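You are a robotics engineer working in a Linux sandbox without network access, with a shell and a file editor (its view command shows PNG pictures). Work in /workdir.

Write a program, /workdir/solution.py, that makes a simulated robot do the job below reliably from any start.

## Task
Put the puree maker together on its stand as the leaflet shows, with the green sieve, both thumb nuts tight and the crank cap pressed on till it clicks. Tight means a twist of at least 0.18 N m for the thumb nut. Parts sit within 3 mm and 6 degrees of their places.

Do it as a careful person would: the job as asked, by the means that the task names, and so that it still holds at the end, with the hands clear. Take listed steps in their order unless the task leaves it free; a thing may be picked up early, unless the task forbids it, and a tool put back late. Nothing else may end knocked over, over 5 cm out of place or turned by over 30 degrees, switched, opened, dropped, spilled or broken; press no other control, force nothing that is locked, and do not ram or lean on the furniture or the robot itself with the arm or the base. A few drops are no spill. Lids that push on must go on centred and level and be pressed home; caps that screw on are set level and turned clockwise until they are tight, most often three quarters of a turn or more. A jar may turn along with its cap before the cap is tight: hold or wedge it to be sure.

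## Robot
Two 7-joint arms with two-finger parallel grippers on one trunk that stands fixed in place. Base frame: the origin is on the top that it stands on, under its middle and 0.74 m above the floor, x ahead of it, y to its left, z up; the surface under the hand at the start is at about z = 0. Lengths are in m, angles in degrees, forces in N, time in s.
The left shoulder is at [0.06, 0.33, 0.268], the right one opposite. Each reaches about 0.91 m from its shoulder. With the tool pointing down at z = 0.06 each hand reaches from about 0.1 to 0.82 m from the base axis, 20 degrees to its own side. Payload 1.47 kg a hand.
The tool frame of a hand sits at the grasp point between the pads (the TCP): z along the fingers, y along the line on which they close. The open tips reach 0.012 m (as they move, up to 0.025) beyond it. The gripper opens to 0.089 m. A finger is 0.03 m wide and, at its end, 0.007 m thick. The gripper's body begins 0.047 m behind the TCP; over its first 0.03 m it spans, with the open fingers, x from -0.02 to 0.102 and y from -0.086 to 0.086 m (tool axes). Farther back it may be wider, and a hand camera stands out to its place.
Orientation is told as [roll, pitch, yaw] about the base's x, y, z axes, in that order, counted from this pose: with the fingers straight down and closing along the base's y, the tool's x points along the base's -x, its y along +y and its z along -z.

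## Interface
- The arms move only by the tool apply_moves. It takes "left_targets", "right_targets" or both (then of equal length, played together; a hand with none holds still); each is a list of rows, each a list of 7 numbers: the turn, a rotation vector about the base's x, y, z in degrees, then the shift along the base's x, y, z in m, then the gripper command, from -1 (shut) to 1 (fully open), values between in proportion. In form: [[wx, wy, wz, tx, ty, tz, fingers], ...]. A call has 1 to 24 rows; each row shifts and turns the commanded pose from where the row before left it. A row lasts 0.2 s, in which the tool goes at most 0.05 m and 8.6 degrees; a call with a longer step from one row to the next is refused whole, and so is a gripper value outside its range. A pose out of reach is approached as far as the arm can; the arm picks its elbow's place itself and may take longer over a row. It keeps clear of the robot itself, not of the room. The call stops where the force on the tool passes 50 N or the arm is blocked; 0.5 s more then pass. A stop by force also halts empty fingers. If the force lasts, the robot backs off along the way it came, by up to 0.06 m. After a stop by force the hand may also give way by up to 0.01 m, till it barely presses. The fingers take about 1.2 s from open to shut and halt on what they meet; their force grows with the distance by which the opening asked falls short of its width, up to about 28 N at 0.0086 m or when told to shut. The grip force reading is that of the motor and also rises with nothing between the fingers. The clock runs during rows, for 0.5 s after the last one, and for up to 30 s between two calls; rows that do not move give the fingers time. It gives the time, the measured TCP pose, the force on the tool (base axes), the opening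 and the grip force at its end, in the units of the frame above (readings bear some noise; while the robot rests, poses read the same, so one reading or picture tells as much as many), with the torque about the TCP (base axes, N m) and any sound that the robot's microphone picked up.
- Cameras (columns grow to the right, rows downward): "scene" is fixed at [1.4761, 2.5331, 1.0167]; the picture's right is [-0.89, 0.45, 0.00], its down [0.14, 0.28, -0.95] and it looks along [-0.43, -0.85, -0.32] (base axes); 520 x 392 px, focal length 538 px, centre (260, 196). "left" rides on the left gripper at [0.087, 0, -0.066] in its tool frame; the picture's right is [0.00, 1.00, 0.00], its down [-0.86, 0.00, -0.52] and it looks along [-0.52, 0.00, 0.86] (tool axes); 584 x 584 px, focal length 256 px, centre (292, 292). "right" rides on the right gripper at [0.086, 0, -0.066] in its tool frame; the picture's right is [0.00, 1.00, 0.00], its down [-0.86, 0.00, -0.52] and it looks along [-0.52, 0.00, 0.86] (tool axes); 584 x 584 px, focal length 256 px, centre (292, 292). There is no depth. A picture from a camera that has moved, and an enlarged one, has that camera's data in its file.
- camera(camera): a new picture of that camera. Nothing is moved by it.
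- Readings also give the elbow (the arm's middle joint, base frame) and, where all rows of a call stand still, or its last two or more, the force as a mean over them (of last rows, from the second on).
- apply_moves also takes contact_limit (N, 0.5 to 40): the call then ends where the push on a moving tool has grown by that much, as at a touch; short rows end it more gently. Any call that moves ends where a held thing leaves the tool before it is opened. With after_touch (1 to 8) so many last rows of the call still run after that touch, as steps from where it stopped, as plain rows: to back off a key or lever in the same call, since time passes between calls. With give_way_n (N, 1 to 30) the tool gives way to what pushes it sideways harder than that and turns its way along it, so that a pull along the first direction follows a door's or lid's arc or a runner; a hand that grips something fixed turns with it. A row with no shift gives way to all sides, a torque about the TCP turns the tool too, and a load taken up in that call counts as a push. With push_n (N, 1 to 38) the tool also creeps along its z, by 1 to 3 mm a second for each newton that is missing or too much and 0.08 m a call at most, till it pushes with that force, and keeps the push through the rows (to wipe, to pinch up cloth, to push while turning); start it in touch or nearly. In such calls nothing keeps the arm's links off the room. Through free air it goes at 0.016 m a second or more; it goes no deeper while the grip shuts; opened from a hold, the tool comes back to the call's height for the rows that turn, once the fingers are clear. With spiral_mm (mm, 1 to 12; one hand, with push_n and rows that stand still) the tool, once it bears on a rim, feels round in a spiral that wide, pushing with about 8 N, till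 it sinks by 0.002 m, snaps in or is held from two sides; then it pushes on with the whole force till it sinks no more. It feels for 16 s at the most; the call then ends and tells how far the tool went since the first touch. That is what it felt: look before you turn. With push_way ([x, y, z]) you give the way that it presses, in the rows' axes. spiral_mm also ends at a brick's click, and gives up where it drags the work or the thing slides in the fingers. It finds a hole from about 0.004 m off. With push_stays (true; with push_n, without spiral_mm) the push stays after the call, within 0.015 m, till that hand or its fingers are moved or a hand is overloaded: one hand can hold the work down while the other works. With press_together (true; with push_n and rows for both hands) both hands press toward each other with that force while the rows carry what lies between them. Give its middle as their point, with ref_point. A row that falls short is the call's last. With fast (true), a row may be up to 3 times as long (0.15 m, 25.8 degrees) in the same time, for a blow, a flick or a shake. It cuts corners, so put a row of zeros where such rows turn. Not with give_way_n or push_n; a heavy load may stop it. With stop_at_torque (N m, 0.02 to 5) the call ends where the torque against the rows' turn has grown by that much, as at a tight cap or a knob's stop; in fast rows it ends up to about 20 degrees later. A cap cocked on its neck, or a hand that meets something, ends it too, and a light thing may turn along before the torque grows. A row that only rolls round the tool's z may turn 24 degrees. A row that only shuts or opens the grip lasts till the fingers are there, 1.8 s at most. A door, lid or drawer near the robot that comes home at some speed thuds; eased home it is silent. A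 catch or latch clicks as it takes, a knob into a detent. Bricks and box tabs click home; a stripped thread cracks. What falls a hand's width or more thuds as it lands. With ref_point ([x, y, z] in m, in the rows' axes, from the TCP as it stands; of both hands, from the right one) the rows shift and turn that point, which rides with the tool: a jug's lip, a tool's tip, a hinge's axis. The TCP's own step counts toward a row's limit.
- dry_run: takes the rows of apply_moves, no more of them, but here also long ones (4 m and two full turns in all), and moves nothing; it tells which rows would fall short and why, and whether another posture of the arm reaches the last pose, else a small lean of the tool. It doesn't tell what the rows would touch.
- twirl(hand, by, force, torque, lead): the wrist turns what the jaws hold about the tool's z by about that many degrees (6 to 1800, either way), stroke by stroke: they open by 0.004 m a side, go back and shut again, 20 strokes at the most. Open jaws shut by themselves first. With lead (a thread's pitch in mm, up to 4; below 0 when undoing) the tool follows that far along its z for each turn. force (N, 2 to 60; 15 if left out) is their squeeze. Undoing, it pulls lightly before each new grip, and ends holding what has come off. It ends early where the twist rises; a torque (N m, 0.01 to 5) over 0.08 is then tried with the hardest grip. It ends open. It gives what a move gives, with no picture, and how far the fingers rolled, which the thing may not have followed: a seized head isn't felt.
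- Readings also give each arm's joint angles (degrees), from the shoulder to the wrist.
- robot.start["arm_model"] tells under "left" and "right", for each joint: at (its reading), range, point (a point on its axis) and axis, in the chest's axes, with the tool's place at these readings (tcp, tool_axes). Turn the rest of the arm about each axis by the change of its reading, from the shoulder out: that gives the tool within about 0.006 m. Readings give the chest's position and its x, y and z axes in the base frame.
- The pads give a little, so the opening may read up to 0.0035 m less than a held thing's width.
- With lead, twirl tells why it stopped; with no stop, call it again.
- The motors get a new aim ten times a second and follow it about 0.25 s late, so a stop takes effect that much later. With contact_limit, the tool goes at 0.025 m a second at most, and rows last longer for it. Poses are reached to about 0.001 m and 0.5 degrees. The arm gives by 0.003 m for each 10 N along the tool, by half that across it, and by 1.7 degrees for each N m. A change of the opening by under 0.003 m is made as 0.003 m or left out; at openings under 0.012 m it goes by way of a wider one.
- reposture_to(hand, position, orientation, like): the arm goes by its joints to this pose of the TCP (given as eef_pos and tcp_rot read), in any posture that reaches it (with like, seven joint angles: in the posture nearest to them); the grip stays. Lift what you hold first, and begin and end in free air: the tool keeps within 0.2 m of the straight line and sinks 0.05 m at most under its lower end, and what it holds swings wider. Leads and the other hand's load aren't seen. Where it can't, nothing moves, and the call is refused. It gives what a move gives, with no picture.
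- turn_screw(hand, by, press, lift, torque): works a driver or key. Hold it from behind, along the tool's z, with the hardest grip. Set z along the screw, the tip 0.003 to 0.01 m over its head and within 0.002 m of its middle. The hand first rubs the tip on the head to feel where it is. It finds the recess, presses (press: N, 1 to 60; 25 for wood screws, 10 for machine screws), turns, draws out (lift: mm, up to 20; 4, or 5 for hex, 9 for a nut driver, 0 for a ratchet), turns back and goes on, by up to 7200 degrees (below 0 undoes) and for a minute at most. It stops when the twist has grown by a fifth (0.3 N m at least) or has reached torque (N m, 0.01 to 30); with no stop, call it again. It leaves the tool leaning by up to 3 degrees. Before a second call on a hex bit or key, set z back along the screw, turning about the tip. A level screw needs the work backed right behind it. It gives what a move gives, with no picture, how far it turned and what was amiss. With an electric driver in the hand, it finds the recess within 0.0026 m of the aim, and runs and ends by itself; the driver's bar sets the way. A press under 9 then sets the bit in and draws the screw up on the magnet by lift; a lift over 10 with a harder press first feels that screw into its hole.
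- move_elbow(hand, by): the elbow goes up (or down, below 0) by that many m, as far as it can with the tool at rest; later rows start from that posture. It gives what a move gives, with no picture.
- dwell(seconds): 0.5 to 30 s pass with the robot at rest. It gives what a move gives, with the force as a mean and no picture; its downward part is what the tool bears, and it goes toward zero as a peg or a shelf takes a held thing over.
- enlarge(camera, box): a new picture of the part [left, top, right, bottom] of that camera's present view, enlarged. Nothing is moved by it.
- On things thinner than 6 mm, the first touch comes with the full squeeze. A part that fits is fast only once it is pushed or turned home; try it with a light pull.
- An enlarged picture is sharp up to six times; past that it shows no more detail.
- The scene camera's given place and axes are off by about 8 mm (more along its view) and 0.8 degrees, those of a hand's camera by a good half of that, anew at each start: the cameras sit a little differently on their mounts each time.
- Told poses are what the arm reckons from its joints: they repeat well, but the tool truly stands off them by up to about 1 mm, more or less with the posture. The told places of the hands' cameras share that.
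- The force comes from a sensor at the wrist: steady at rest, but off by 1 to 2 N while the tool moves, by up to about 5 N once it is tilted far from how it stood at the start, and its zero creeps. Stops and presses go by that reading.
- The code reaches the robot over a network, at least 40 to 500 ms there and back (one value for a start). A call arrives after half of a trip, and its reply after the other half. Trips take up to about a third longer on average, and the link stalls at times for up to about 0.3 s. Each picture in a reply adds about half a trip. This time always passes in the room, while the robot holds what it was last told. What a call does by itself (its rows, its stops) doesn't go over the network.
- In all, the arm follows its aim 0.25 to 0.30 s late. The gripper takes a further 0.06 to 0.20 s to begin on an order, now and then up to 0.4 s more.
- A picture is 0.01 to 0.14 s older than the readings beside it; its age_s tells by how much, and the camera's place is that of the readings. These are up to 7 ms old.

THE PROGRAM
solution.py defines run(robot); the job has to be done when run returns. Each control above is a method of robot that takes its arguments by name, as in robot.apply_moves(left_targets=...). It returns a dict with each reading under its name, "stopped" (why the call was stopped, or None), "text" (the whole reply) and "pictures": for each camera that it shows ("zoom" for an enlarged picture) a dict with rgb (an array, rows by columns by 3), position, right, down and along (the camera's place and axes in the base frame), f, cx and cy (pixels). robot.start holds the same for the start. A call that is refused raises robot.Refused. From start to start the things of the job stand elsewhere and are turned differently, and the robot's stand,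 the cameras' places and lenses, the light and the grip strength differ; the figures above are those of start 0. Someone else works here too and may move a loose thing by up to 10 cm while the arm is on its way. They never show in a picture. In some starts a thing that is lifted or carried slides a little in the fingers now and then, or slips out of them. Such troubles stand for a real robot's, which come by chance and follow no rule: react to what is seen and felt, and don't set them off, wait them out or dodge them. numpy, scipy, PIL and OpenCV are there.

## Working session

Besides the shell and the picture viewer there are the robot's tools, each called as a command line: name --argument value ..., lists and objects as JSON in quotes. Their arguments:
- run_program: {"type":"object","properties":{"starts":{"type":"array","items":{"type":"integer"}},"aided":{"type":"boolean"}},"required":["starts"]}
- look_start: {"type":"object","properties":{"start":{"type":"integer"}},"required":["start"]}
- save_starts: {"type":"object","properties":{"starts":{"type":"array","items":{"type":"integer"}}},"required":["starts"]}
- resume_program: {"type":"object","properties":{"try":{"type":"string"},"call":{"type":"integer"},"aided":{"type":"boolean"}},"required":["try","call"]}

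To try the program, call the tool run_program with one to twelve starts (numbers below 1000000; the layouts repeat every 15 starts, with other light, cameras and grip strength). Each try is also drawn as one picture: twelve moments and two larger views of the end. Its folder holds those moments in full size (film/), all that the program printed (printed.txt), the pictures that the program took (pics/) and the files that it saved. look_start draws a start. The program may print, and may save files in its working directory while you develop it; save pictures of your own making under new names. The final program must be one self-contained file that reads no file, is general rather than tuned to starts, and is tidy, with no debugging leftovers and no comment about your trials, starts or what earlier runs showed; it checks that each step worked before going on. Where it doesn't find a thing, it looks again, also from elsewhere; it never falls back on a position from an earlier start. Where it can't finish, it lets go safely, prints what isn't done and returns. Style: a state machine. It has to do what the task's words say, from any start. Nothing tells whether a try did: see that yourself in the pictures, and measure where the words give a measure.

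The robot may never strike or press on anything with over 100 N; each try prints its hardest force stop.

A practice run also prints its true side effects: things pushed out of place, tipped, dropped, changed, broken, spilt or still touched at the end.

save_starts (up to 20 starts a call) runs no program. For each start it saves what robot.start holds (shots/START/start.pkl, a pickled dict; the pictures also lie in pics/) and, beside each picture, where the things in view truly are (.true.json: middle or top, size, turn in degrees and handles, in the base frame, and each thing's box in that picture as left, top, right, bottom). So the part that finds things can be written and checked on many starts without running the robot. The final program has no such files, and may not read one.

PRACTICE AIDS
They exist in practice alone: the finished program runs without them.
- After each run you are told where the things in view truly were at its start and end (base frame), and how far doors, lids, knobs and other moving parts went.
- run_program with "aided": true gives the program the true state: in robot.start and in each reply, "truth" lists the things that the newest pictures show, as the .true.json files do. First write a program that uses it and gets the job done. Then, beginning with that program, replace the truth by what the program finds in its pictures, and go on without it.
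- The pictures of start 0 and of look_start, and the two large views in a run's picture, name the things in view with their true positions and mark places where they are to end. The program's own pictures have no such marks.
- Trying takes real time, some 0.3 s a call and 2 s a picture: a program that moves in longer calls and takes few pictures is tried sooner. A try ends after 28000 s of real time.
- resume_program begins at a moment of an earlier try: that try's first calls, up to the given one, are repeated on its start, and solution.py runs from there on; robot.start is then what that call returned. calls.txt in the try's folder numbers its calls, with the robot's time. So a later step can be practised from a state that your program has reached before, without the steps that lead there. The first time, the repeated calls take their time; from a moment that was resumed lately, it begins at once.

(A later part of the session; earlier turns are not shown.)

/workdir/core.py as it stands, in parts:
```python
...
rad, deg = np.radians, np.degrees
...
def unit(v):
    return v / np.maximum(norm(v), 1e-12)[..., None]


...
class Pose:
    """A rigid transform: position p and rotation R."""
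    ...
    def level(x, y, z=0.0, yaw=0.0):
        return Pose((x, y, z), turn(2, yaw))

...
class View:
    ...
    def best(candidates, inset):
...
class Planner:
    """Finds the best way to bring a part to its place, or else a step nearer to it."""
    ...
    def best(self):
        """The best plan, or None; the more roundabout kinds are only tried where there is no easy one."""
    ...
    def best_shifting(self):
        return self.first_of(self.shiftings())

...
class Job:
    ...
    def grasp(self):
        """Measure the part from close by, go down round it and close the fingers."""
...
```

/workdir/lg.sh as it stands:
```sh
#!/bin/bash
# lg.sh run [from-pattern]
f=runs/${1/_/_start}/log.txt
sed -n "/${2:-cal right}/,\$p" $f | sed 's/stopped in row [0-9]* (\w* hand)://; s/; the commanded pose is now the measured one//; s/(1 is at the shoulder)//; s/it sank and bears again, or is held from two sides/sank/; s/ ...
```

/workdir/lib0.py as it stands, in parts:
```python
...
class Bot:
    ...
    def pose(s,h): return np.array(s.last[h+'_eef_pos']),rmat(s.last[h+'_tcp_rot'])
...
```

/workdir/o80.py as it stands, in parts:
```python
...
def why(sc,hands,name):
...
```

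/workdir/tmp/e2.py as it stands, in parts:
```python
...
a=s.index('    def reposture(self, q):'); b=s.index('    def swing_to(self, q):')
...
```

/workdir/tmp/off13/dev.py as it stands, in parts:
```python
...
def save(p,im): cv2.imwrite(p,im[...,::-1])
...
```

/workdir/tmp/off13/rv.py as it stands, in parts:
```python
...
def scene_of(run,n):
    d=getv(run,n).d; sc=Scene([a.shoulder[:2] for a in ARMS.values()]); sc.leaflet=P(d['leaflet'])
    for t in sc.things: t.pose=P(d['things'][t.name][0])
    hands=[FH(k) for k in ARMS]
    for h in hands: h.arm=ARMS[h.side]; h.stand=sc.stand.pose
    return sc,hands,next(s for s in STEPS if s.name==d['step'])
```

```bash
cd /workdir && for r in 051_276 051_291 051_261 051_273; do echo == $r; ./lg.sh $r "early" 170 | grep -v "held\|hover\|down\|touch\|SPIRAL\|check\|      -> .* reposture_to\|REP -> True\|\* apply" | awk '/REP (left|right)/{last=$0; next} /REFUSED|False|ELBOW|stopped/{if(last!=""){print last; last=""}} {print}' | head -48; done
```

```text
== 051_276
78s c44 v14 missing () early (second thumb nut)
110s c49 v15 SECOND THUMB NUT left cost 6.4 aside 13 [-55 35 -19 107 -3 35 -105] [-65 14 -12 135 3 45 -5] ()
115s c52 v15      -> left apply_moves [-64 24 -7 106 -14 48 -97] [0.22 -0.22 0.12] asked  [0.30 0.40 0.10]
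129s c60 v17      -> left apply_moves [-64 17 -7 76 -10 84 -106] [0.21 -0.22 0.36] asked  [0.30 0.70 -0.40]
132s c63 v18 SECOND THUMB NUT left cost 6.4 aside 13 [-57 35 -17 106 -5 37 -100] [-65 14 -12 135 3 45 -5] ()
137s c66 v18      -> left apply_moves [-51 26 -21 105 -6 48 -99] [0.22 -0.22 0.12] asked  [0.30 0.60 0.00]
137s c67 v19   shun pick
142s c69 v19      -> left apply_moves [-51 18 -22 76 -6 84 -105] [0.22 -0.22 0.36] asked  [0.30 0.90 -0.30]
148s c72 v20 SECOND THUMB NUT left cost 6.5 aside 13 [-63 32 -12 113 -6 27 50] [-50 54 -6 73 -4 43 40] ()
148s c73 v20    * dry left hand would fall short: row 1, 2, 3, 4 (row 1: the arm would meet the other arm; short by 0.202 m and 0.0 degrees; no clear posture reaches the 
148s c73 v20   shun pick
166s c80 v21 SECOND THUMB NUT right cost 8.4 aside 24 [43 -13 -15 167 2 49 10] [-4 19 3 127 -2 58 0] ()
172s c83 v21      -> right apply_moves [26 -21 2 156 4 69 7] [0.24 -0.22 0.11] asked  [0.20 0.30 -0.10]
175s c86 v22      -> right apply_moves [26 -31 0 122 4 112 9] [0.24 -0.22 0.36] asked  [-0.30 -0.10 0.10]
180s c89 v24   search 1 [0.11 -0.27 -0.00]
192s c95 v27   match 0.47
192s c96 v28   search 0 [0.18 -0.59 0.0143]
204s c102 v31   match 0.00
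210s c105 v33   search 1 [0.48 -0.18 0.0143]
222s c111 v36   match 0.57
222s c111 v36   EXAMINE 3  180 0 [0.49 -0.19 0.0162] 0.00
240s c117 v37 BOWL left cost 0.15  0 [-62 33 6 99 4 54 -45] [-78 37 7 92 5 56 -30] ()
259s c129 v40   carried True 0.03 [3 -4 -4 -1 3 4 -1]
268s c136 v43 early again ()
284s c138 v43      -> left apply_moves [-73 32 0 50 7 101 -27] [0.26 -0.23 0.36] asked  [-0.10 -0.20 0.20]
289s c142 v44 HOPPER left cost 2.0  0 [-101 -25 75 163 -11 27 15] [-11 28 -43 111 -14 46 5] ()
293s c145 v44      -> left apply_moves [-80 -37 61 156 4 49 4] [0.30 0.14 0.14] asked  [0.70 0.30 0.60]
309s c154 v47      -> left apply_moves [-170 -31 110 105 1 58 -10] [0.35 -0.14 0.23] asked  [0.60 0.40 -0.50]
309s c154 v47   carried True 0.0500 [-159 -59 153 -6 15 12 -15]
352s c170 v51 GREEN SIEVE left cost 6.6  13 [-20 55 -72 127 60 46 35] [-53 21 -11 116 -4 32 30] ()
372s c182 v54      -> left apply_moves [-2 28 -69 109 28 51 7] [0.30 -0.18 0.20] asked  [-0.10 -0.30 0.70]
372s c182 v54   carried True 0.03 [50 7 -58 -7 32 19 -23]
388s c194 v57 PADDLE left cost 0.29  0 [-52 48 5 75 -4 58 -40] [-65 25 0 100 0 55 -5] ()
409s c206 v60   carried True 0.0500 [5 -5 -6 -6 2 11 -2]
426s c216 v62 end
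== 051_291
71s c44 v14 missing () early (first thumb nut)
98s c49 v15 FIRST THUMB NUT left cost 6.4 aside 13 [-63 31 -12 113 -5 26 45] [-45 60 -12 62 -2 55 70] ()
98s c50 v15    * dry left hand would fall short: row 1, 2, 3, 4 (row 1: the arm would meet the other arm; short by 0.202 m and 0.0 degrees; no clear posture reaches the l
98s c50 v15   shun pick
106s c53 v16 FIRST THUMB NUT left cost 7.0 aside 13 [-55 35 -19 107 -3 36 -105] [-47 6 -27 150 -25 24 -80] ()
110s c56 v16      -> left apply_moves [-66 24 -5 106 -14 48 -98] [0.22 -0.22 0.12] asked  [0.30 0.70 -0.10]
124s c65 v19      -> left apply_moves [-65 -1 -9 150 -27 29 -83] [0.14 -0.0357 0.0624] asked  [0.50 0.10 -0.80]
124s c65 v19   carried True 0.03 [-18 -7 18 0 -2 6 -3]
132s c73 v21      -> left apply_moves [-60 -23 -6 119 -15 82 -97] [0.16 -0.0293 0.36] asked  [0.30 -0.20 0.20]
136s c76 v22 BOWL left cost 0.14  0 [-69 31 12 104 2 50 -30] [-78 36 7 93 4 56 -30] ()
150s c88 v25   carried True 0.0500 [10 -3 -13 -1 8 5 -4]
158s c95 v28 early again ()
162s c97 v28      -> left apply_moves [-69 32 -8 52 11 100 -29] [0.26 -0.23 0.36] asked  [0.20 0.70 0.10]
166s c101 v29 HOPPER left cost 2.1  0 [-104 -25 78 162 -10 28 15] [-11 28 -43 112 -15 46 5] ()
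169s c104 v29      -> left apply_moves [-81 -39 62 157 7 49 3] [0.30 0.14 0.13] asked  [0.70 -0.20 0.00]
183s c113 v32      -> left apply_moves [-169 -32 110 105 1 57 -10] [0.35 -0.14 0.22] asked  [0.90 0.30 -1.2]
183s c113 v32   carried True 0.0500 [-159 -60 153 -6 16 12 -16]
203s c126 v35   reposture left 1 0.30 [-21.0 0.00 -61.0 85.0 -0.00 95.0 50.0] [-2.0 37.0 -110.0 102.0 24.0 84.0 50.0]
204s c127 v35   reposture left 1 0.30 [-21.0 0.00 -61.0 85.0 -0.00 95.0 50.0] [-2.0 37.0 -110.0 102.0 24.0 84.0 50.0]
195s c122 v35    REP left [-165 -30 101 87 3 78 -16] to [-2 37 -110 102 24 84 50]
205s c128 v35    REP -> False
223s c136 v35   reposture left 1 0.30 [-31.0 0.00 -51.0 85.0 0.00 95.0 50.0] [-2.0 37.0 -110.0 102.0 24.0 84.0 50.0]
224s c137 v35   reposture left 1 0.30 [-31.0 0.00 -51.0 85.0 0.00 95.0 50.0] [-2.0 37.0 -110.0 102.0 24.0 84.0 50.0]
214s c131 v35    REP left [59 0 31 85 0 95 0] to [-2 37 -110 102 24 84 50]
226s c138 v35    REP -> False
226s c138 v35   shun pick
234s c141 v35   reposture left 1 0.30 [-33.0 -0.00 -49.0 85.0 -0.00 95.0 -130.0] [-2.0 37.0 -110.0 102.0 24.0 84.0 -130.0]
235s c142 v35   reposture left 1 0.30 [-33.0 -0.00 -49.0 85.0 -0.00 95.0 -130.0] [-2.0 37.0 -110.0 102.0 24.0 84.0 -130.0]
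226s c138 v35    REP left [-31 0 -51 85 0 95 50] to [-2 37 -110 102 24 84 -130]
236s c143 v35    REP -> False
259s c151 v35   reposture left 1 0.30 [-110.0 0.00 28.0 85.0 -0.00 95.0 -130.0] [-2.0 37.0 -110.0 102.0 24.0 84.0 -130.0]
262s c152 v35   reposture left 1 0.30 [-110.0 0.00 28.0 85.0 -0.00 95.0 -130.0] [-2.0 37.0 -110.0 102.0 24.0 84.0 -130.0]
244s c146 v35    REP left [-52 0 142 85 0 95 0] to [-2 37 -110 102 24 84 -130]
265s c153 v35    REP -> False
265s c153 v35   shun pick
273s c156 v36 GREEN SIEVE left cost 9.4 aside 24 [-33 36 -55 127 9 33 90] [-19 32 -25 111 -4 58 140] ()
276s c159 v36      -> left apply_moves [-21 25 -64 125 -3 47 98] [0.0497 -0.14 0.12] asked  [1.2 0.20 -0.80]
292s c169 v39   carried True 0.03 [22 6 -25 -1 17 5 -13]
300s c177 v41      -> left apply_moves [2 28 -58 72 3 107 125] [0.39 -0.0201 0.36] asked  [0.80 -0.10 -1.2]
309s c181 v42 GREEN SIEVE left cost 3.7  0 [-98 27 48 129 -34 37 -145] [-66 27 1 102 0 51 -140] ()
312s c184 v42      -> left apply_moves [-44 7 -6 128 1 46 -170] [0.36 -0.0201 0.12] asked  [-0.10 0.60 -0.10]
324s c193 v45   carried True 0.03 [13 -5 -16 -6 7 11 -5]
339s c204 v48 PADDLE left cost 0.33  0 [-45 47 -5 75 4 57 60] [-66 24 1 100 0 55 100] ()
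356s c216 v51      -> left apply_moves [-44 22 -25 94 10 67 93] [0.30 -0.19 0.21] asked  [0.00 0.50 -0.50]
356s c216 v51   carried True 0.03 [22 -2 -26 -7 11 11 -7]
370s c226 v53 end
== 051_261
70s c44 v14 missing () early (first thumb nut)
98s c49 v15 FIRST THUMB NUT left cost 6.3 aside 13 [-59 32 -15 113 -4 28 55] [-46 56 -10 68 -3 48 55] ()
98s c50 v15    * dry left hand would fall short: row 1, 2, 3, 4 (row 1: the arm would meet the other arm; short by 0.203 m and 0.0 degrees; no clear posture reaches the l
98s c50 v15   shun pick
105s c53 v16 FIRST THUMB NUT left cost 6.4 aside 13 [-56 36 -18 105 -4 39 -95] [-46 64 -12 52 -2 63 -95] ()
105s c55 v16    * dry left hand would fall short: row 10, 11, 12, 13, 14 (row 10: the arm is stretched; short by 0.021 m and 1.0 degrees; another posture of the arm reach
105s c56 v16    * dry left hand would fall short: row 9, 10, 11, 12, 13, 14 (row 9: the arm is stretched; short by 0.006 m and 0.0 degrees; another posture of the arm rea
110s c58 v16      -> left apply_moves [-52 27 -21 103 -5 50 -95] [0.22 -0.22 0.12] asked  [-0.30 -0.60 0.00]
117s c66 v19    * dry left hand would fall short: row 7, 8, 9, 10, 11 (row 7: the arm is stretched; short by 0.025 m and 1.0 degrees; another posture of the arm reaches t
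117s c67 v19    * dry left hand would fall short: row 6, 7, 8, 9, 10, 11 (row 6: the arm is stretched; short by 0.005 m and 0.0 degrees; another posture of the arm reache
124s c69 v19      -> left apply_moves [-46 62 -12 52 -2 66 -96] [0.46 -0.26 0.0608] asked  [-0.10 -0.40 -0.20]
124s c69 v19   carried True 0.03 [0 -2 0 0 0 3 -1]
134s c80 v22 BOWL left cost 0.14  0 [-63 33 6 99 4 54 -45] [-78 36 7 93 5 55 -30] ()
137s c83 v22      -> left apply_moves [-66 29 10 90 2 67 -44] [0.38 -0.15 0.15] asked  [0.30 -0.50 1.1]
148s c92 v25   carried True 0.03 [3 -3 -4 -1 2 5 -1]
155s c99 v28 early again ()
159s c101 v28      -> left apply_moves [-74 31 0 52 7 100 -28] [0.26 -0.23 0.36] asked  [0.20 -0.90 -0.10]
163s c104 v29 HOPPER left cost 2.3  0 [-75 -18 42 169 -43 23 25] [2 25 -56 123 -12 33 -10] ()
166s c107 v29      -> left apply_moves [-54 -40 37 168 -9 44 2] [0.27 0.15 0.13] asked  [0.10 0.10 0.90]
179s c116 v32      -> left apply_moves [-90 7 42 116 -40 55 2] [0.33 -0.13 0.23] asked  [-0.60 0.10 -0.80]
179s c116 v32   carried True 0.03 [-92 -18 98 -7 -28 22 12]
200s c128 v35   reposture left 1 0.30 [-100.0 -0.00 18.0 85.0 0.00 95.0 45.0] [-6.0 43.0 -111.0 101.0 31.0 87.0 45.0]
202s c129 v35   reposture left 1 0.30 [-100.0 -0.00 18.0 85.0 0.00 95.0 45.0] [-6.0 43.0 -111.0 101.0 31.0 87.0 45.0]
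191s c125 v35    REP left [-86 -1 41 102 -28 72 -10] to [-6 43 -111 101 31 87 45]
205s c130 v35    REP -> False
224s c138 v35   reposture left 1 0.30 [-70.0 -0.00 -11.0 85.0 0.00 95.0 45.0] [-6.0 43.0 -111.0 101.0 31.0 87.0 45.0]
226s c139 v35   reposture left 1 0.30 [-70.0 -0.00 -11.0 85.0 0.00 95.0 45.0] [-6.0 43.0 -111.0 101.0 31.0 87.0 45.0]
212s c133 v35    REP left [4 1 87 85 -1 95 1] to [-6 43 -111 101 31 87 45]
229s c140 v35    REP -> False
229s c140 v35   shun pick
237s c143 v35   reposture left 1 0.30 [-66.0 -0.00 -15.0 85.0 0.00 95.0 -135.0] [-6.0 43.0 -111.0 101.0 31.0 87.0 -135.0]
239s c144 v35   reposture left 1 0.30 [-66.0 -0.00 -16.0 85.0 0.00 95.0 -135.0] [-6.0 43.0 -111.0 101.0 31.0 87.0 -135.0]
229s c140 v35    REP left [-70 0 -11 85 0 95 45] to [-6 43 -111 101 31 87 -135]
242s c145 v35    REP -> False
261s c153 v35   reposture left 1 0.30 [-53.0 -0.00 -29.0 85.0 -0.00 95.0 -135.0] [-6.0 43.0 -111.0 101.0 31.0 87.0 -135.0]
263s c154 v35   reposture left 1 0.30 [-53.0 -0.00 -29.0 85.0 -0.00 95.0 -135.0] [-6.0 43.0 -111.0 101.0 31.0 87.0 -135.0]
250s c148 v35    REP left [28 0 62 85 0 95 0] to [-6 43 -111 101 31 87 -135]
264s c155 v35    REP -> False
264s c155 v35   shun pick
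273s c158 v36 GREEN SIEVE left cost 9.3 aside 24 [-33 36 -55 128 9 33 90] [-19 32 -25 111 -4 58 140] ()
276s c161 v36      -> left apply_moves [-22 24 -64 125 -3 47 98] [0.0500 -0.14 0.12] asked  [-0.40 -1.00 0.90]
291s c171 v39   carried True 0.03 [22 6 -26 -1 16 5 -13]
299s c179 v41      -> left apply_moves [2 28 -58 71 3 107 125] [0.40 -0.0190 0.36] asked  [-0.20 -0.70 0.50]
301s c182 v42 GREEN SIEVE left cost 3.7  0 [-16 22 -33 130 22 33 145] [-54 28 -13 102 8 51 140] ()
304s c185 v42      -> left apply_moves [6 13 -57 127 15 47 150] [0.36 -0.0207 0.12] asked  [-0.40 -0.70 1.00]
316s c194 v45   carried True 0.03 [30 4 -39 -7 19 15 -12]
331s c205 v48 PADDLE left cost 0.30  0 [-52 47 5 75 -4 58 -115] [-65 24 0 100 0 55 -80] ()
348s c217 v51   carried True 0.03 [4 -4 -4 -6 1 11 0]
== 051_273
73s c44 v14 missing () early (bridge bar, second thumb nut)
100s c49 v15 BRIDGE BAR left cost 9.5 aside 0 [-52 -71 -82 176 -81 72 -95] [-63 44 2 87 -2 49 -105] ()
104s c52 v15      -> left apply_moves [-67 -65 -44 173 -41 70 -111] [0.0083 0.13 0.12] asked  [0.30 0.50 -0.10]
109s c54 v16      -> left apply_moves [-123 -34 31 181 32 32 -162] [0.0093 0.13 0.0371] asked  [0.30 0.50 0.10]
121s c61 v18      -> left apply_moves [-117 29 56 117 -31 51 -87] [0.27 -0.13 0.0983] asked  [0.10 0.60 -1.3]
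123s c62 v18   carried True 0.13 [-30 8 43 -3 -37 12 20]
135s c70 v20      -> left apply_moves [-88 38 50 51 -26 101 -95] [0.34 -0.20 0.36] asked  [0.30 0.20 -0.30]
139s c73 v21 SECOND THUMB NUT left cost 5.6 aside 0 [-79 1 27 156 -1 23 -145] [-67 8 2 147 -1 26 -125] ()
143s c76 v21      -> left apply_moves [-57 -15 6 152 2 43 -148] [0.27 0.0668 0.12] asked  [-0.70 1.00 0.10]
157s c85 v24   carried True 0.03 [4 -5 -4 0 1 6 -1]
166s c93 v26      -> left apply_moves [-62 -18 -3 114 -1 84 -125] [0.22 -0.0192 0.36] asked  [0.30 0.60 -1.00]
173s c97 v27 BOWL left cost 0.85  0 [29 -27 2 172 2 43 -90] [-37 -18 6 163 -1 43 -105] ()
177s c100 v27      -> left apply_moves [30 -39 0 163 0 65 -90] [0.25 0.44 0.15] asked  [0.10 0.40 -0.10]
191s c109 v30   carried True 0.03 [35 -22 -31 -16 -15 36 15]
200s c116 v33 early again ()
204s c118 v33      -> left apply_moves [1 -37 -21 124 -12 100 -91] [0.28 0.19 0.36] asked  [-0.60 0.50 -0.20]
210s c121 v34 HOPPER left cost 0.38  0 [-2 22 12 118 0 69 100] [-24 -7 4 143 -10 72 75] ()
214s c124 v34      -> left apply_moves [7 22 2 103 4 84 98] [0.48 0.41 0.14] asked  [-0.70 0.80 -0.70]
228s c133 v37      -> left apply_moves [-7 -17 -12 133 -12 91 76] [0.29 0.20 0.23] asked  [-0.30 0.60 -1.5]
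228s c133 v37   carried True 0.03 [17 -9 -16 -10 -2 19 1]
263s c148 v41 GREEN SIEVE left cost 4.1  0 [84 -13 2 171 1 22 115] [18 -80 -62 171 -60 84 115] ()
266s c151 v41      -> left apply_moves [79 -34 7 166 5 48 112] [0.0797 0.59 0.12] asked  [0.50 0.30 -0.20]
281s c160 v44      -> left apply_moves [12 -60 -25 162 -22 77 97] [0.27 0.26 0.20] asked  [0.10 0.80 -0.30]
283s c161 v44   carried True 0.0300 [-17 14 32 -9 33 -3 -18]
310s c176 v47 PADDLE right cost 0.41  0 [57 50 4 71 -4 59 120] [78 23 -7 103 3 55 85] ()
329s c188 v50   carried True 0.03 [-20 -4 23 -6 -9 11 7]
346s c199 v52 end
```

```bash
cd /workdir && ./lg.sh 051_276 "early" 190 | grep -v "      -> \|REP" | sed -n 1,32p; cat src/e_scene.py; python3 - <<'EOF'
from PIL import Image, ImageDraw
M=Image.new('RGB',(1600,1200))
for k,n in enumerate([15,17,18,19,20,21,22,23,24,25,26,27]):
    im=Image.open(f'/workdir/runs/051_start276/v/{n:03d}.png').resize((400,400)); ImageDraw.Draw(im).text((4,4),str(n),fill='yellow'); M.paste(im,(400*(k%4),400*(k//4)))
M.save('/workdir/tmp/a.png')
EOF
```

```text
78s c44 v14 missing () early (second thumb nut)
110s c49 v15 SECOND THUMB NUT left cost 6.4 aside 13 [-55 35 -19 107 -3 35 -105] [-65 14 -12 135 3 45 -5] ()
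115s c53 v16   hover [-0.56 -0.06] -3.4 0.94
121s c56 v17   down [0.00 0.00] 0.00 0.00
132s c63 v18 SECOND THUMB NUT left cost 6.4 aside 13 [-57 35 -17 106 -5 37 -100] [-65 14 -12 135 3 45 -5] ()
137s c67 v19   hover [0.00 0.00] 0.00 0.00
137s c67 v19   shun pick
148s c72 v20 SECOND THUMB NUT left cost 6.5 aside 13 [-63 32 -12 113 -6 27 50] [-50 54 -6 73 -4 43 40] ()
148s c73 v20    * dry left hand would fall short: row 1, 2, 3, 4 (row 1: the arm would meet the other arm; short by 0.202 m and 0.0 degrees; no clear posture reaches the last pose fr
148s c73 v20   shun pick
166s c80 v21 SECOND THUMB NUT right cost 8.4 aside 24 [43 -13 -15 167 2 49 10] [-4 19 3 127 -2 58 0] ()
172s c84 v22   hover [0.00 0.00] 0.00 0.00
180s c89 v24   search 1 [0.11 -0.27 -0.00]
192s c95 v27   match 0.47
192s c96 v28   search 0 [0.18 -0.59 0.0143]
204s c102 v31   match 0.00
210s c105 v33   search 1 [0.48 -0.18 0.0143]
222s c111 v36   match 0.57
222s c111 v36   EXAMINE 3  180 0 [0.49 -0.19 0.0162] 0.00
240s c117 v37 BOWL left cost 0.15  0 [-62 33 6 99 4 54 -45] [-78 37 7 92 5 56 -30] ()
244s c121 v38   hover [-0.47 -0.17] 0.0000 0.56
250s c124 v39   down [-0.66 0.51] 0.00 0.79
254s c127 v40   held 0.0065 0.79 [0.83 0.95 -1.5] [0.70 -0.54 0.09] 32
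259s c129 v40   carried True 0.03 [3 -4 -4 -1 3 4 -1]
259s c130 v41   held 0.0065 0.90 [-0.27 -0.46 0.60] [0.23 0.27 -0.25] 2
264s c132 v41   touch [-0.11 -0.13 0.31] [-0.30 -0.30 0.50]
264s c133 v42   held 0.0065 0.66 [0.16 0.39 -0.45] [-0.12 -0.12 -0.65] 32
268s c136 v43   check [1.2 -0.90 0.47] [-0.11 0.30 -0.0000] 0.75
268s c136 v43 early again ()
289s c142 v44 HOPPER left cost 2.0  0 [-101 -25 75 163 -11 27 15] [-11 28 -43 111 -14 46 5] ()
293s c146 v45   hover [0.03 0.94] -0.06 0.79
299s c149 v46   down [-0.40 -0.05] 0.09 0.66


# ---------------------------------------------------------------- the table

def sheet(across, up):
    """Points in the plane of the leaflet, whose frame lies mid its lower edge with x to the back."""
    across, up = (grid.ravel() for grid in np.meshgrid(across, up))
    return np.c_[0.155 * up, 0.21 * across, 0.265 * up]


LEAFLET_HULL = np.r_[sheet([-1, 1], [0, 1]), slab(0, 0.2, 0.21, 0.0)]
LEAFLET_CLOUD = np.r_[sheet(np.linspace(-1, 1, 22), np.linspace(0, 1, 18)), Solid(slab(0, 0.2, 0.21, 0.01)).border()[0]]


def find_leaflet(views, stand):
    """The pose of the leaflet, which faces the stand, and how well it fits."""
    maps = [(view.colours["light"] - view.colours["wood"]) * view.open_table() for view in views]

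    def best(candidates, inset):
        span = np.linspace(0.05, 0.95, 6)
        inner = np.r_[sheet([inset - 1, 1 - inset], span), sheet(2 * span - 1, [inset, 1 - inset])]
        outer = np.r_[sheet([-inset - 1, 1 + inset], span), sheet(2 * span - 1, [-inset, 1 + inset])]
        points = np.r_[inner, outer * (1, 1, 0) + np.maximum(outer[:, 2:], 0) * UP]
        points = points @ np.swapaxes(turn(2, candidates[:, 2]), 1, 2) + candidates[:, None] * (1, 1, 0)
        seen = sum(view.sample(paper, view.project(points)) for view, paper in zip(views, maps))
        scores = (seen[:, :len(inner)] - seen[:, len(inner):]).mean(1)
        return candidates[scores.argmax()], scores.max()

    way, distance, skew = (grid.ravel() for grid in np.meshgrid(
        rad(np.arange(0, 360, 6)), np.arange(0.12, 0.5, 0.03), rad(np.arange(-48, 49, 8))))
    found, score = best(np.c_[stand.p[:2] + distance[:, None] * np.c_[np.cos(way), np.sin(way)], way + skew], 0.15)
    around = np.stack(np.meshgrid(*[np.arange(-3, 4)] * 3), -1).reshape(-1, 3)
    for step in (0.008, 0.003):
        found, _ = best(found + around * (step, step, 3 * step), 10 * step)
    return Pose.level(*found[:2], 0, found[2]), score


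@dataclass(eq=False)
class Thing:
    """A thing, where it is, and how it lies there; its rest is None while that is in doubt."""
    name: str
    shape: Shape
    rest: Rest
    pose: Pose = None
    mounted: bool = False
    false_spots: list = field(default_factory=list)

    @property
    def hulls(self):
        return [self.pose(solid.corners) for solid in self.shape.solids]

    @property
    def cloud(self):
        return self.pose(self.shape.corners if self.pose.tilt > 0.5 else self.shape.cloud)

    @property
    def skin(self):
        return self.pose(self.shape.skin)

    @property
    def askew(self):
        return self.rest not in (None, *self.shape.rests)

    @property
    def middle(self):
        return self.pose(self.rest.pose.inverse().p) if self.rest else self.cloud.mean(0)


class Scene:
    """What is known of the things on the table."""

    def __init__(self, feet):
        self.leaflet, self.feet = None, feet
        self.columns = np.concatenate([disc(radius, z, *foot, sides=40) for z in np.arange(0.02, 0.2, 0.03)
                                       for foot, radius in [((0, 0), 0.038)] + [(foot, 0.072) for foot in feet]])
        self.things = [Thing(name, shape, shape.rests[0]) for name, shape in (
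            ("stand", STAND), ("crock", CROCK), ("hopper", HOPPER), ("bowl", BOWL), ("green sieve", SIEVE),
            ("red sieve", COARSE_SIEVE), ("bridge bar", BAR), ("paddle", PADDLE), ("crank", CRANK),
            ("first thumb nut", NUT), ("second thumb nut", NUT), ("crank cap", CAP))]
        self.stand = self.things[0]
        self.stand.mounted = True

    def __getitem__(self, name):
        return next(thing for thing in self.things if thing.name == name)

    def floor(self, points):
        """The height of what is under points: the stand's plate or the table."""
        beyond = np.maximum(0, abs(self.stand.pose.inverse()(points)[..., :2]) - (0.09, 0.04))
        return PLATE_TOP * (norm(beyond) < 0.0255)

    def match(self, shape, rests, views, masks, middle, half, cell=None):
        """The best score, pose and rest of a shape lying within a square about a point.

        Only in a small square is it known from where the views see it, so that its sides count.
        """
        cell, middle, loose = cell or shape.cell, middle * (1, 1, 0), shape is not STAND
        steps = np.arange(-half - shape.radius - 0.03, half + shape.radius + 0.03, cell)
        grid = np.stack(np.broadcast_arrays(middle[0] + steps, middle[1] + steps[:, None], 0), -1)
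        grid[..., 2] = self.floor(grid) if loose else 0
        maps = [view.colours[shape.colour] - view.colours["wood"] - loose * view.colours["mint"] for view in views]
        plans = np.array([view.sample(shown * mask, view.project(grid + shape.level * UP))
                          for view, shown, mask in zip(views, maps, masks)])
        rows, columns = np.nonzero(plans.max(0) > 0.5)
        best = 0.0, Pose(), rests[0]
        if not len(rows):
            return best
        pad = int(shape.radius / cell) + 6
        part = np.s_[max(rows.min() - pad, 0):rows.max() + pad, max(columns.min() - pad, 0):columns.max() + pad]
        allowed = (abs(grid[part] - middle)[..., :2] <= half).all(2)
        eyes = [view.camera.p - middle if half <= NEARBY else 10 * UP for view in views]
        for rest in rests:
            for yaw in shape.yaws(rest, cell):
                pose = Pose.level(0, 0, 0, yaw) @ rest.pose
                scores = allowed * np.mean([
                    cv2.filter2D(plan[part], -1, shape.template(pose, eye, cell), borderType=cv2.BORDER_CONSTANT)
                    for plan, eye in zip(plans, eyes)], 0)
                if scores.max() > best[0]:
                    best = scores.max(), pose.shifted(grid[part].reshape(-1, 3)[scores.argmax()]), rest
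        return best

    def search(self, thing, views, masks, middle=None, half=0.6, least=0.6):
        """Where a thing shows best in the views, or None; by default anywhere below the cameras."""
        shape, found = thing.shape, []
        rests = [thing.rest] if thing.rest else shape.rests
        for view, mask in zip(views, masks):
            mask = mask.copy()
            for spot in thing.false_spots:
                view.cover(mask, spot)
            around = view.camera.p if middle is None else middle
            score, pose, rest = self.match(shape, rests, [view], [mask], around, half)
            if score > 0.45 and half > NEARBY:
                score, pose, rest = self.match(shape, rests, [view], [mask], pose(rest.pose.inverse().p), NEARBY)
            found.append((score, pose, rest, view))
        score, pose, rest, view = max(found, key=lambda item: item[0])
        if score < least:
            return None
        refined, quality = (pose, 0) if rest.tip else locate(shape, [view], pose)
        return refined if quality > 0.5 else pose

    def search_askew(self, thing, views, middle, half):
        """The pose of a thing about a point, whatever it leans or lies on, or None."""
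        if thing.shape in (NUT, CAP):  # Their edges do not tell their tilt.
            return None
        masks = [view.open_table() for view in views]
        for (view, mask), hull in product(zip(views, masks), [self.leaflet(LEAFLET_HULL), *thing.false_spots]):
            view.cover(mask, hull)
        table = np.stack(np.meshgrid(*[np.arange(-half, half, 0.01)] * 2, 0), -1).reshape(-1, 3) + middle * (1, 1, 0)
        points = np.unique(np.r_[table, self.obstacles(but=thing)].round(2), axis=0)
        return locate_askew(thing.shape, views, masks, points[abs(points - middle)[:, :2].max(1) < half])

    def settled(self, shape, pose):
        """The pose and rest of a shape found in some pose, put right if it lies in one of its usual ways."""
        for rest in shape.rests:
            ground = min((pose @ twin @ rest.pose.inverse() for twin in shape.twins), key=lambda ground: ground.tilt)
            floor = self.floor(ground.p)
            if ground.tilt < rad(12 if rest.tip else 6) and abs(ground.p[2] - floor) < 0.005:
                return Pose.level(*ground.p[:2], floor, ground.yaw) @ rest.pose, rest
        return pose, shape.rest(deg(pose.tilt), deg(np.arctan2(pose.R[2, 1], -pose.R[2, 0])))

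    def identify(self, thing, views):
        """Tell from close views how a thing lies; False if it is not there."""
        shape = thing.shape
        if found := self.search_askew(thing, views, thing.middle, 0.05):
            pose, rest = self.settled(shape, found)
        else:
            masks = [view.open_table() for view in views]
            score, pose, rest = self.match(shape, shape.rests, views, masks, thing.middle, 0.025, shape.cell / 2)
            note("  match", score)
            if score < 0.55:
                return False
        refined, quality = (pose, 0) if rest.tip else locate(shape, views, pose)
        thing.pose, thing.rest = refined if quality > 0.4 else pose, rest
        note("  EXAMINE", len(views), "askew" * thing.askew, rest.tip, rest.roll, pose.p, deg(pose.yaw))
        return True

    def find_stand(self, views):
        """Find the stand and the leaflet, whose side of it is its back; False unless both show."""
        pose = self.search(self.stand, views, [view.open_table() for view in views])
        if pose is None:
            return False
        self.leaflet, score = find_leaflet(views, pose)
        note("leaflet", score)
        self.stand.pose = pose @ Pose.level(0, 0, 0, np.pi * (pose.inverse()(self.leaflet.p)[1] < 0))
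        return score > 2

    def calibrate(self, hand, views):
        """Fit a camera's mount, and the stand's pose as that arm sees it, to views from all round; False if bad."""
        stand, hand.mount = self.stand, Pose()
        seen = [self.search(stand, [view], [view.open_table()], stand.pose.p, 0.06) or stand.pose for view in views]
        middle = np.mean([pose.p for pose in seen], 0)
        spin = np.median([wrap(pose.yaw - stand.pose.yaw, np.pi) for pose in seen])
        shift = np.mean([(middle - pose.p) @ view.told.R for pose, view in zip(seen, views)], 0)

        def standing(x):
            return Pose.level(*middle[:2] + x[6:8], 0, stand.pose.yaw + spin + x[8])

        x, quality = fit(STAND, views, lambda x, view: (view.told @ nudge(x)).inverse() @ standing(x),
                         [0.004] * 3 + [0.008] * 3 + [0.01, 0.01, 0.03],
                         (0.016, 0.012, 0.008, 0.004, 0.002, 0.001, 0.001), np.r_[shift, np.zeros(6)])
        note("cal", hand.side, x[:6] * 1000, standing(x).p * 1000, deg(standing(x).yaw), quality)
        if quality > 0.55:
            hand.mount, hand.stand, stand.pose = nudge(x), standing(x), standing(x)
        return quality > 0.55

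    def update(self, views):
        """Find the things on the table: where they were, else close by, else anywhere; large ones first.

        Gives those that have turned up or moved.
        """
        masks, moved = [view.open_table() for view in views], []

        def cover(hulls):
            for (view, mask), hull in product(zip(views, masks), hulls):
                view.cover(mask, hull)

        def shows(thing):
            return max(view.sample(mask, view.project(thing.cloud[None])).mean() for view, mask in zip(views, masks))

        cover([self.leaflet(LEAFLET_HULL)])
        fixed = [thing for thing in self.things if thing.mounted or thing.pose and thing.askew]
        cover([hull for thing in fixed for hull in thing.hulls if hull[:, 2].max() > PLATE_TOP])
        pending = [thing for thing in self.things if thing not in fixed]
        for half in (0.015, 0.13, None):
            for thing in [thing for thing in pending if (thing.pose is None) == (half is None)]:
                before, shape = thing.pose, thing.shape
                if before is None:
                    found = self.search(thing, views, masks)
                else:
                    found = self.search(thing, views, masks, thing.middle, half, 0.6 if shows(thing) > 0.9 else 0.8)
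                if found is None:
                    continue
                if before and found.tilt < 0.5:
                    spin = wrap(found.yaw - before.yaw, shape.repeat) if shape.repeat and shape is not NUT else 0
                    found = Pose.level(*found.p, before.yaw + spin)
                if before is None or cKDTree(before(shape.cloud)).query(found(shape.cloud))[0].max() > 0.012:
                    moved.append(thing)
                thing.pose = found
                pending.remove(thing)
                cover(thing.hulls)
        return moved

    def obstacles(self, but=None):
        """Points on all things but one."""
        skins = [thing.skin for thing in self.things if thing.pose and thing is not but]
        return np.concatenate(skins + [self.leaflet(LEAFLET_CLOUD), self.columns])

    def free_spots(self, thing, count):
        """Poses at the best few places on the table with room all round for a thing and the hand."""
        known = np.array([*self.feet, self.leaflet.p[:2], *(other.pose.p[:2] for other in self.things if other.pose)])
        spots = np.stack(np.meshgrid(np.arange(0, 0.7, 0.02), np.arange(-0.7, 0.7, 0.02)), -1).reshape(-1, 2)
        spots = spots[Delaunay(known).find_simplex(spots) >= 0]
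        points = np.r_[self.obstacles(but=thing), self.stand.pose.at_height(0.07)(HOPPER.cloud)]
        room = np.min([cKDTree(points[points[:, 2] > z, :2]).query(spots)[0] - max(thing.shape.radius + 0.025, need)
                       for z, need in ((-1, 0.05), (0.06, 0.09))], 0)
        reach = np.min([abs(norm(spots - foot) - 0.38) for foot in self.feet], 0)
        merit = 4 * np.minimum(room, 0.03) - reach - 0.3 * norm(spots - self.stand.pose.p[:2])
        chosen = []
        for spot in spots[np.argsort(-merit)][room[np.argsort(-merit)] > -0.015]:
            if len(chosen) < count and all(norm(spot - other) > 0.05 for other in chosen):
                chosen.append(spot)
        return [Pose.level(*spot, 0, yaw) for spot in chosen for yaw in rad(np.arange(0, 360, 45))]
```

View /workdir/tmp/a.png

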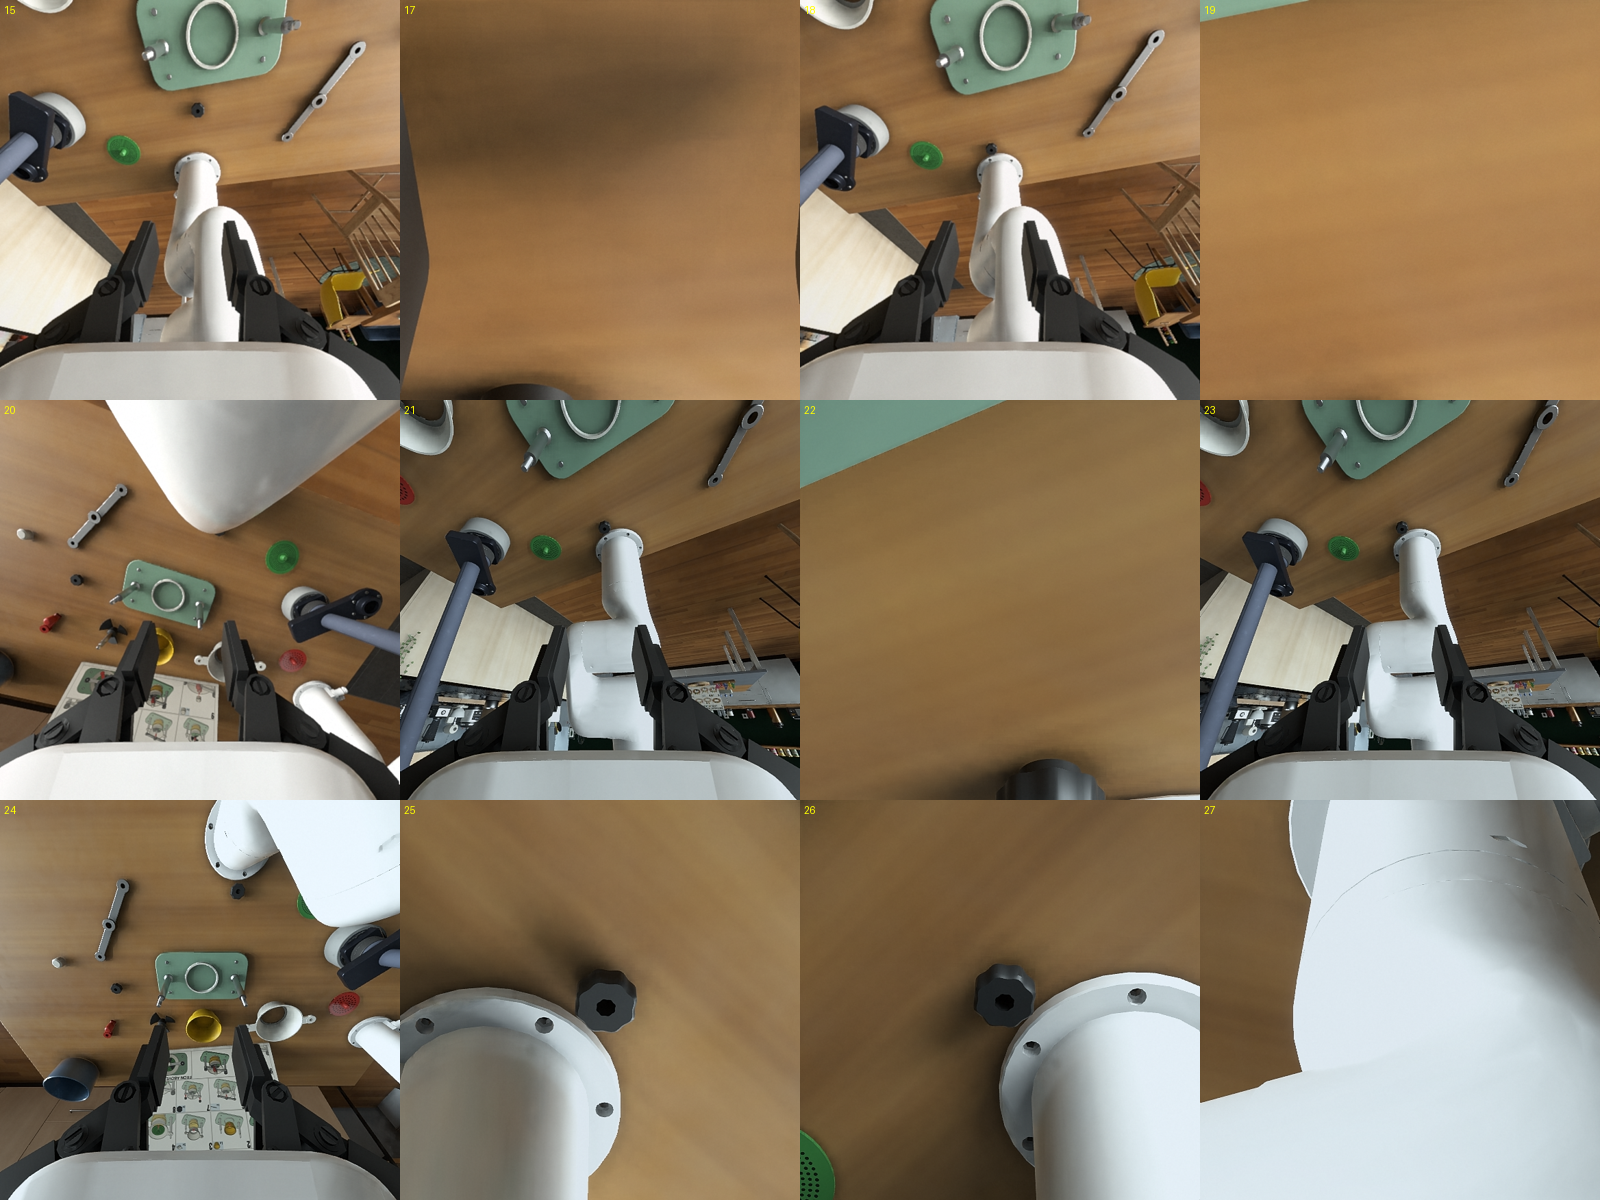

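```bash
cd /workdir && python3 build.py && cat src/d_view.py | sed -n 1,90p; cat rv.py; cat o80.py
```

```text
# ---------------------------------------------------------------- seeing

WOOD = np.array([147.0, 110.0, 74.5], np.float32)
CUBE = np.array([(x, y, z) for x in (0, 1) for y in (0, 1) for z in (0, 1)])
BALL = np.concatenate([arc(np.cos(a), np.sin(a), rad(np.arange(0, 360, 30))) for a in rad([-60, -30, 0, 30, 60])])
NEARBY = 0.035
PLANAR, ASKEW = (0.01, 0.01, 1e-6, 1e-6, 1e-6, 0.3), (0.004, 0.004, 0.004, 0.1, 0.1, 0.1)
MAST = np.array([(0, 0, z, 0.045) for z in np.arange(0, 0.6, 0.04)])


def ramp(x, zero, one):
    return np.clip((x - zero) / (one - zero), 0, 1)


def tip_depth(width):
    """How far the fingertips reach beyond the TCP at an opening."""
    return np.interp(width, [0, 0.011, 0.027, 0.045, 0.068, 0.089], [0.0247, 0.0253, 0.0252, 0.0238, 0.0197, 0.0124])


@lru_cache(maxsize=64)
def gripper_boxes(width):
    """The fingers and the body as boxes (lowest and highest corner) in the tool frame."""
    w, tip = width / 2, tip_depth(width)
    finger = np.array([[(-0.015, w, -0.05), (0.015, w + 0.007, tip)],
                       [(-0.015, w, -0.05), (0.015, w + 0.013, tip - 0.009)],
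                       [(-0.017, w, -0.05), (0.017, w + 0.03, tip - 0.038)],
                       [(-0.02, w, -0.06), (0.02, w + 0.046, tip - 0.052)]])
    body = [[(-0.03, -0.052, -0.085), (0.03, 0.052, -0.047)]]
    return np.concatenate([finger, np.sort(finger * (1, -1, 1), 1), body])


def told_pose(picture):
    axes = np.c_[picture["right"], picture["down"], picture["along"]]
    return Pose(picture["position"], Rotation.from_matrix(axes).as_matrix())


class View:
    """One picture of a hand camera, with the spheres (x, y, z, radius) that the arms filled then."""

    def __init__(self, picture, hand, limbs):
        self.told = told_pose(picture)
        self.f, self.centre = picture["f"], np.array([picture["cx"], picture["cy"]]) - 0.5
        self.raw = cv2.GaussianBlur(np.asarray(picture["rgb"], np.float32), (0, 0), 0.8)
        self.hand, self.tool, self.width, self.limbs = hand, hand.pose, hand.width, limbs

    @property
    def camera(self):
        return self.told @ self.hand.mount

    def pixels(self, local):
        return self.centre + self.f * local[..., :2] / np.maximum(local[..., 2:], 0.004)

    def project(self, points):
        return self.pixels(self.camera.inverse()(points))

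    def sample(self, image, pixels):
        pixels = pixels.astype(np.float32)
        return cv2.remap(image, pixels[..., 0], pixels[..., 1], cv2.INTER_LINEAR)

    def cover(self, mask, points, margin=2):
        """Clear the mask where the convex hull of the points shows."""
        pixels = self.project(points).clip(-20000, 20000)
        hull = cv2.convexHull(np.round(pixels).astype(np.int32))
        cv2.fillConvexPoly(mask, hull, 0)
        cv2.polylines(mask, [hull], True, 0, 2 * margin)

    def open_part(self):
        """A mask of the pixels that the gripper does not hide."""
        mask = np.ones(self.raw.shape[:2], np.float32)
        for low, high in gripper_boxes(self.width):
            self.cover(mask, self.tool(low + CUBE * (high - low)), 4)
        return mask

    def open_table(self):
        """A mask of the pixels that no part of the robot hides."""
        mask = self.open_part()
        mask[:2], mask[-2:], mask[:, :2], mask[:, -2:] = 0, 0, 0, 0
        for sphere in np.r_[self.limbs, MAST]:
            if self.camera.inverse()(sphere[:3])[2] > sphere[3] + 0.03:
                self.cover(mask, sphere[:3] + sphere[3] * BALL)
        return mask

    @cached_property
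    def colours(self):
        """How much each pixel belongs to each class of colour."""
        rgb = self.raw * self.hand.gain
        log, light = np.log(rgb + 8), rgb.mean(2)
        a, b = log[..., 0] - log[..., 1], log[..., 2] - log[..., 1]
from off import *
import sys
SH={t.name:t.shape for t in Scene([(0,0)]).things}
def P(x): return None if x is None else Pose(*x)
def rundir(r): return 'runs/'+r.replace('_','_start') if '_' in r else sorted(glob.glob(f'runs/{r}*'))[-1]
def getv(run,n):
    d=pickle.load(open(f'{rundir(run)}/v/{n:03d}.pkl','rb')); h=FH(d['side']); h.mount=P(d['mount']); h.gain=d['gain']; h.pose=P(d['tool']); h.width=d['width']; h.stand=P(d['stand'])
    pic=dict(d['pic']); pic['rgb']=cv2.imread(f'{rundir(run)}/v/{n:03d}.png')[...,::-1].copy(); v=View(pic,h,d['limbs']); v.rgb=pic['rgb']; v.d=d; return v
def label(im,t): im=np.ascontiguousarray(im); cv2.putText(im,t,(4,18),0,.6,(255,0,255),2); return im
def sheet_(ims,cols=4,size=470,out='tmp/a.png'):
    ims=[cv2.resize(i,(size,size),interpolation=cv2.INTER_AREA) for i in ims]; save(out,vcat([hcat(ims[i:i+cols]) for i in range(0,len(ims),cols)]))
if __name__=='__main__':
    ims=[]
    for n in map(int,sys.argv[2:]):
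        v=getv(sys.argv[1],abs(n)); im=v.rgb; d=v.d
        if n>0 and d['step']:
            pose=v.tool@P(d['held']) if d['held'] is not None and d['fn'][0] in('measure_held',) and v.width<.03 else P(d['things'][d['step']][0])
            if d['fn'][1]=='release': pose=P(d['goal'])
            if pose: im=draw(v,SH[d['step']],pose)
        ims.append(label(im,f"{abs(n)} {d['fn'][0][:7]} {d['fn'][1]}"))
    sheet_(ims,min(4,len(ims)),470 if len(ims)>3 else 584)
def scene_of(run,n):
    d=getv(run,n).d; sc=Scene([a.shoulder[:2] for a in ARMS.values()]); sc.leaflet=P(d['leaflet'])
    for t in sc.things: t.pose=P(d['things'][t.name][0])
    hands=[FH(k) for k in ARMS]
    for h in hands: h.arm=ARMS[h.side]; h.stand=sc.stand.pose
    return sc,hands,next(s for s in STEPS if s.name==d['step'])
from rv import *
import re
def why(sc,hands,name):
    step=next(s for s in STEPS if s.name==name); th=sc[name]; pl=Planner(replace(step,yaws=()),sc,hands)
    print(name,th.pose.p,sc.stand.pose.inverse()(th.pose.p))
    for tag,gs in (('normal',step.grasps+step.spare),('any',list(any_grasps(th)))):
        rows=[]
        for h in hands:
            for g in gs:
                tool=th.pose@g.tool; f=pl.fouls(tool,g); room=clearance(tool,g.opening,pl.points)
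                if f or room<0.001: continue
                q,c=posture_for(h,tool); q2,c2=pl.rate(h,th.pose,g,.08); st=aloft(h,backed(tool,HOVER)); cs=posture_for(h,st,q)[1] if q is not None else np.inf
                way=min(clearance(backed(tool,HOVER).toward(st,s),g.opening,pl.points) for s in np.linspace(0,1,8))
                rows.append((round(c,1),h.side,round(room*1e3,1),round(c2,1),'stage',round(cs,1),round(way*1e3,1),'lean',round(180-deg(tool.tilt)),'dir',round(deg(np.arctan2(tool.R[1,0],tool.R[0,0]))),g.cost))
        print(tag,len(gs),len(rows)); [print('  ',*r) for r in sorted(rows)[:10]]
if __name__=='__main__':
    sc,hands,_=scene_of(sys.argv[1],int(sys.argv[2])); why(sc,hands,sys.argv[3])
```

```bash
cd /workdir && cat > o84.py <<'EOF'
from o80 import *
sc,hands,step=scene_of('051_276',23); th=sc[step.name]
for r in (0.082,0.09,0.1,0.11,0.12):
    d=unit(np.array([0.056,0.06,0])); th.pose=Pose.level(*(np.array([0.06,-0.33,0])+r*d)[:2],0,rad(-29))
    pl=Planner(replace(step,yaws=()),sc,hands)
    for tag,p in (('best',pl.best()),('shift',pl.best_shifting())):
        print(r,tag,p and (p.hand.side,round(p.cost,1),p.grasp.rough,round(180-deg((th.pose@p.grasp.tool).tilt)),deg(p.pick).round()))
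    if r==0.082: why(sc,hands,step.name)
EOF
export OMP_NUM_THREADS=1; python3 o84.py
```

```text
0.082 best None
0.082 shift None
second thumb nut [ 0.116  -0.2701  0.    ] [-0.0738 -0.1889  0.    ]
normal 144 2
   3.4 right 2.5 inf stage 2.0 12.1 lean 24 dir 46 2.4
   3.7 left 2.5 inf stage 0.1 12.1 lean 24 dir 46 2.4
any 1462 4
   0.2 left 1.3 inf stage 0.2 36.6 lean 30 dir 30 7.663461538461539
   1.7 right 1.3 inf stage 1.9 36.6 lean 30 dir 30 7.663461538461539
   10.6 left 2.7 inf stage 0.0 21.9 lean 15 dir 45 6.64423076923077
   inf right 2.7 inf stage inf 21.9 lean 15 dir 45 6.64423076923077
0.09 best ('right', np.float64(17.5), False, 24, array([ -6., -72.,  80., 176.,  61.,  89., -45.]))
0.09 shift ('right', np.float64(12.5), True, 30, array([ 28., -20.,  12., 175.,  10.,  55.,   0.]))
0.1 best ('right', np.float64(11.4), False, 24, array([110., -71., -80., 174., -62.,  90.,  40.]))
0.1 shift ('right', np.float64(8.7), True, 30, array([ 41., -19.,  -3., 174.,   4.,  54.,   5.]))
0.11 best ('left', np.float64(9.3), False, 24, array([-48.,  38., -31., 109., -10.,  32., -95.]))
0.11 shift ('right', np.float64(7.1), True, 30, array([ 67., -18.,  -8., 174., -12.,  54.,  -5.]))
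0.12 best ('left', np.float64(7.8), False, 24, array([-45.,  38., -32., 111.,  -8.,  31., -95.]))
0.12 shift ('right', np.float64(7.2), True, 30, array([ 72., -17.,  -5., 173., -16.,  53., -10.]))
```

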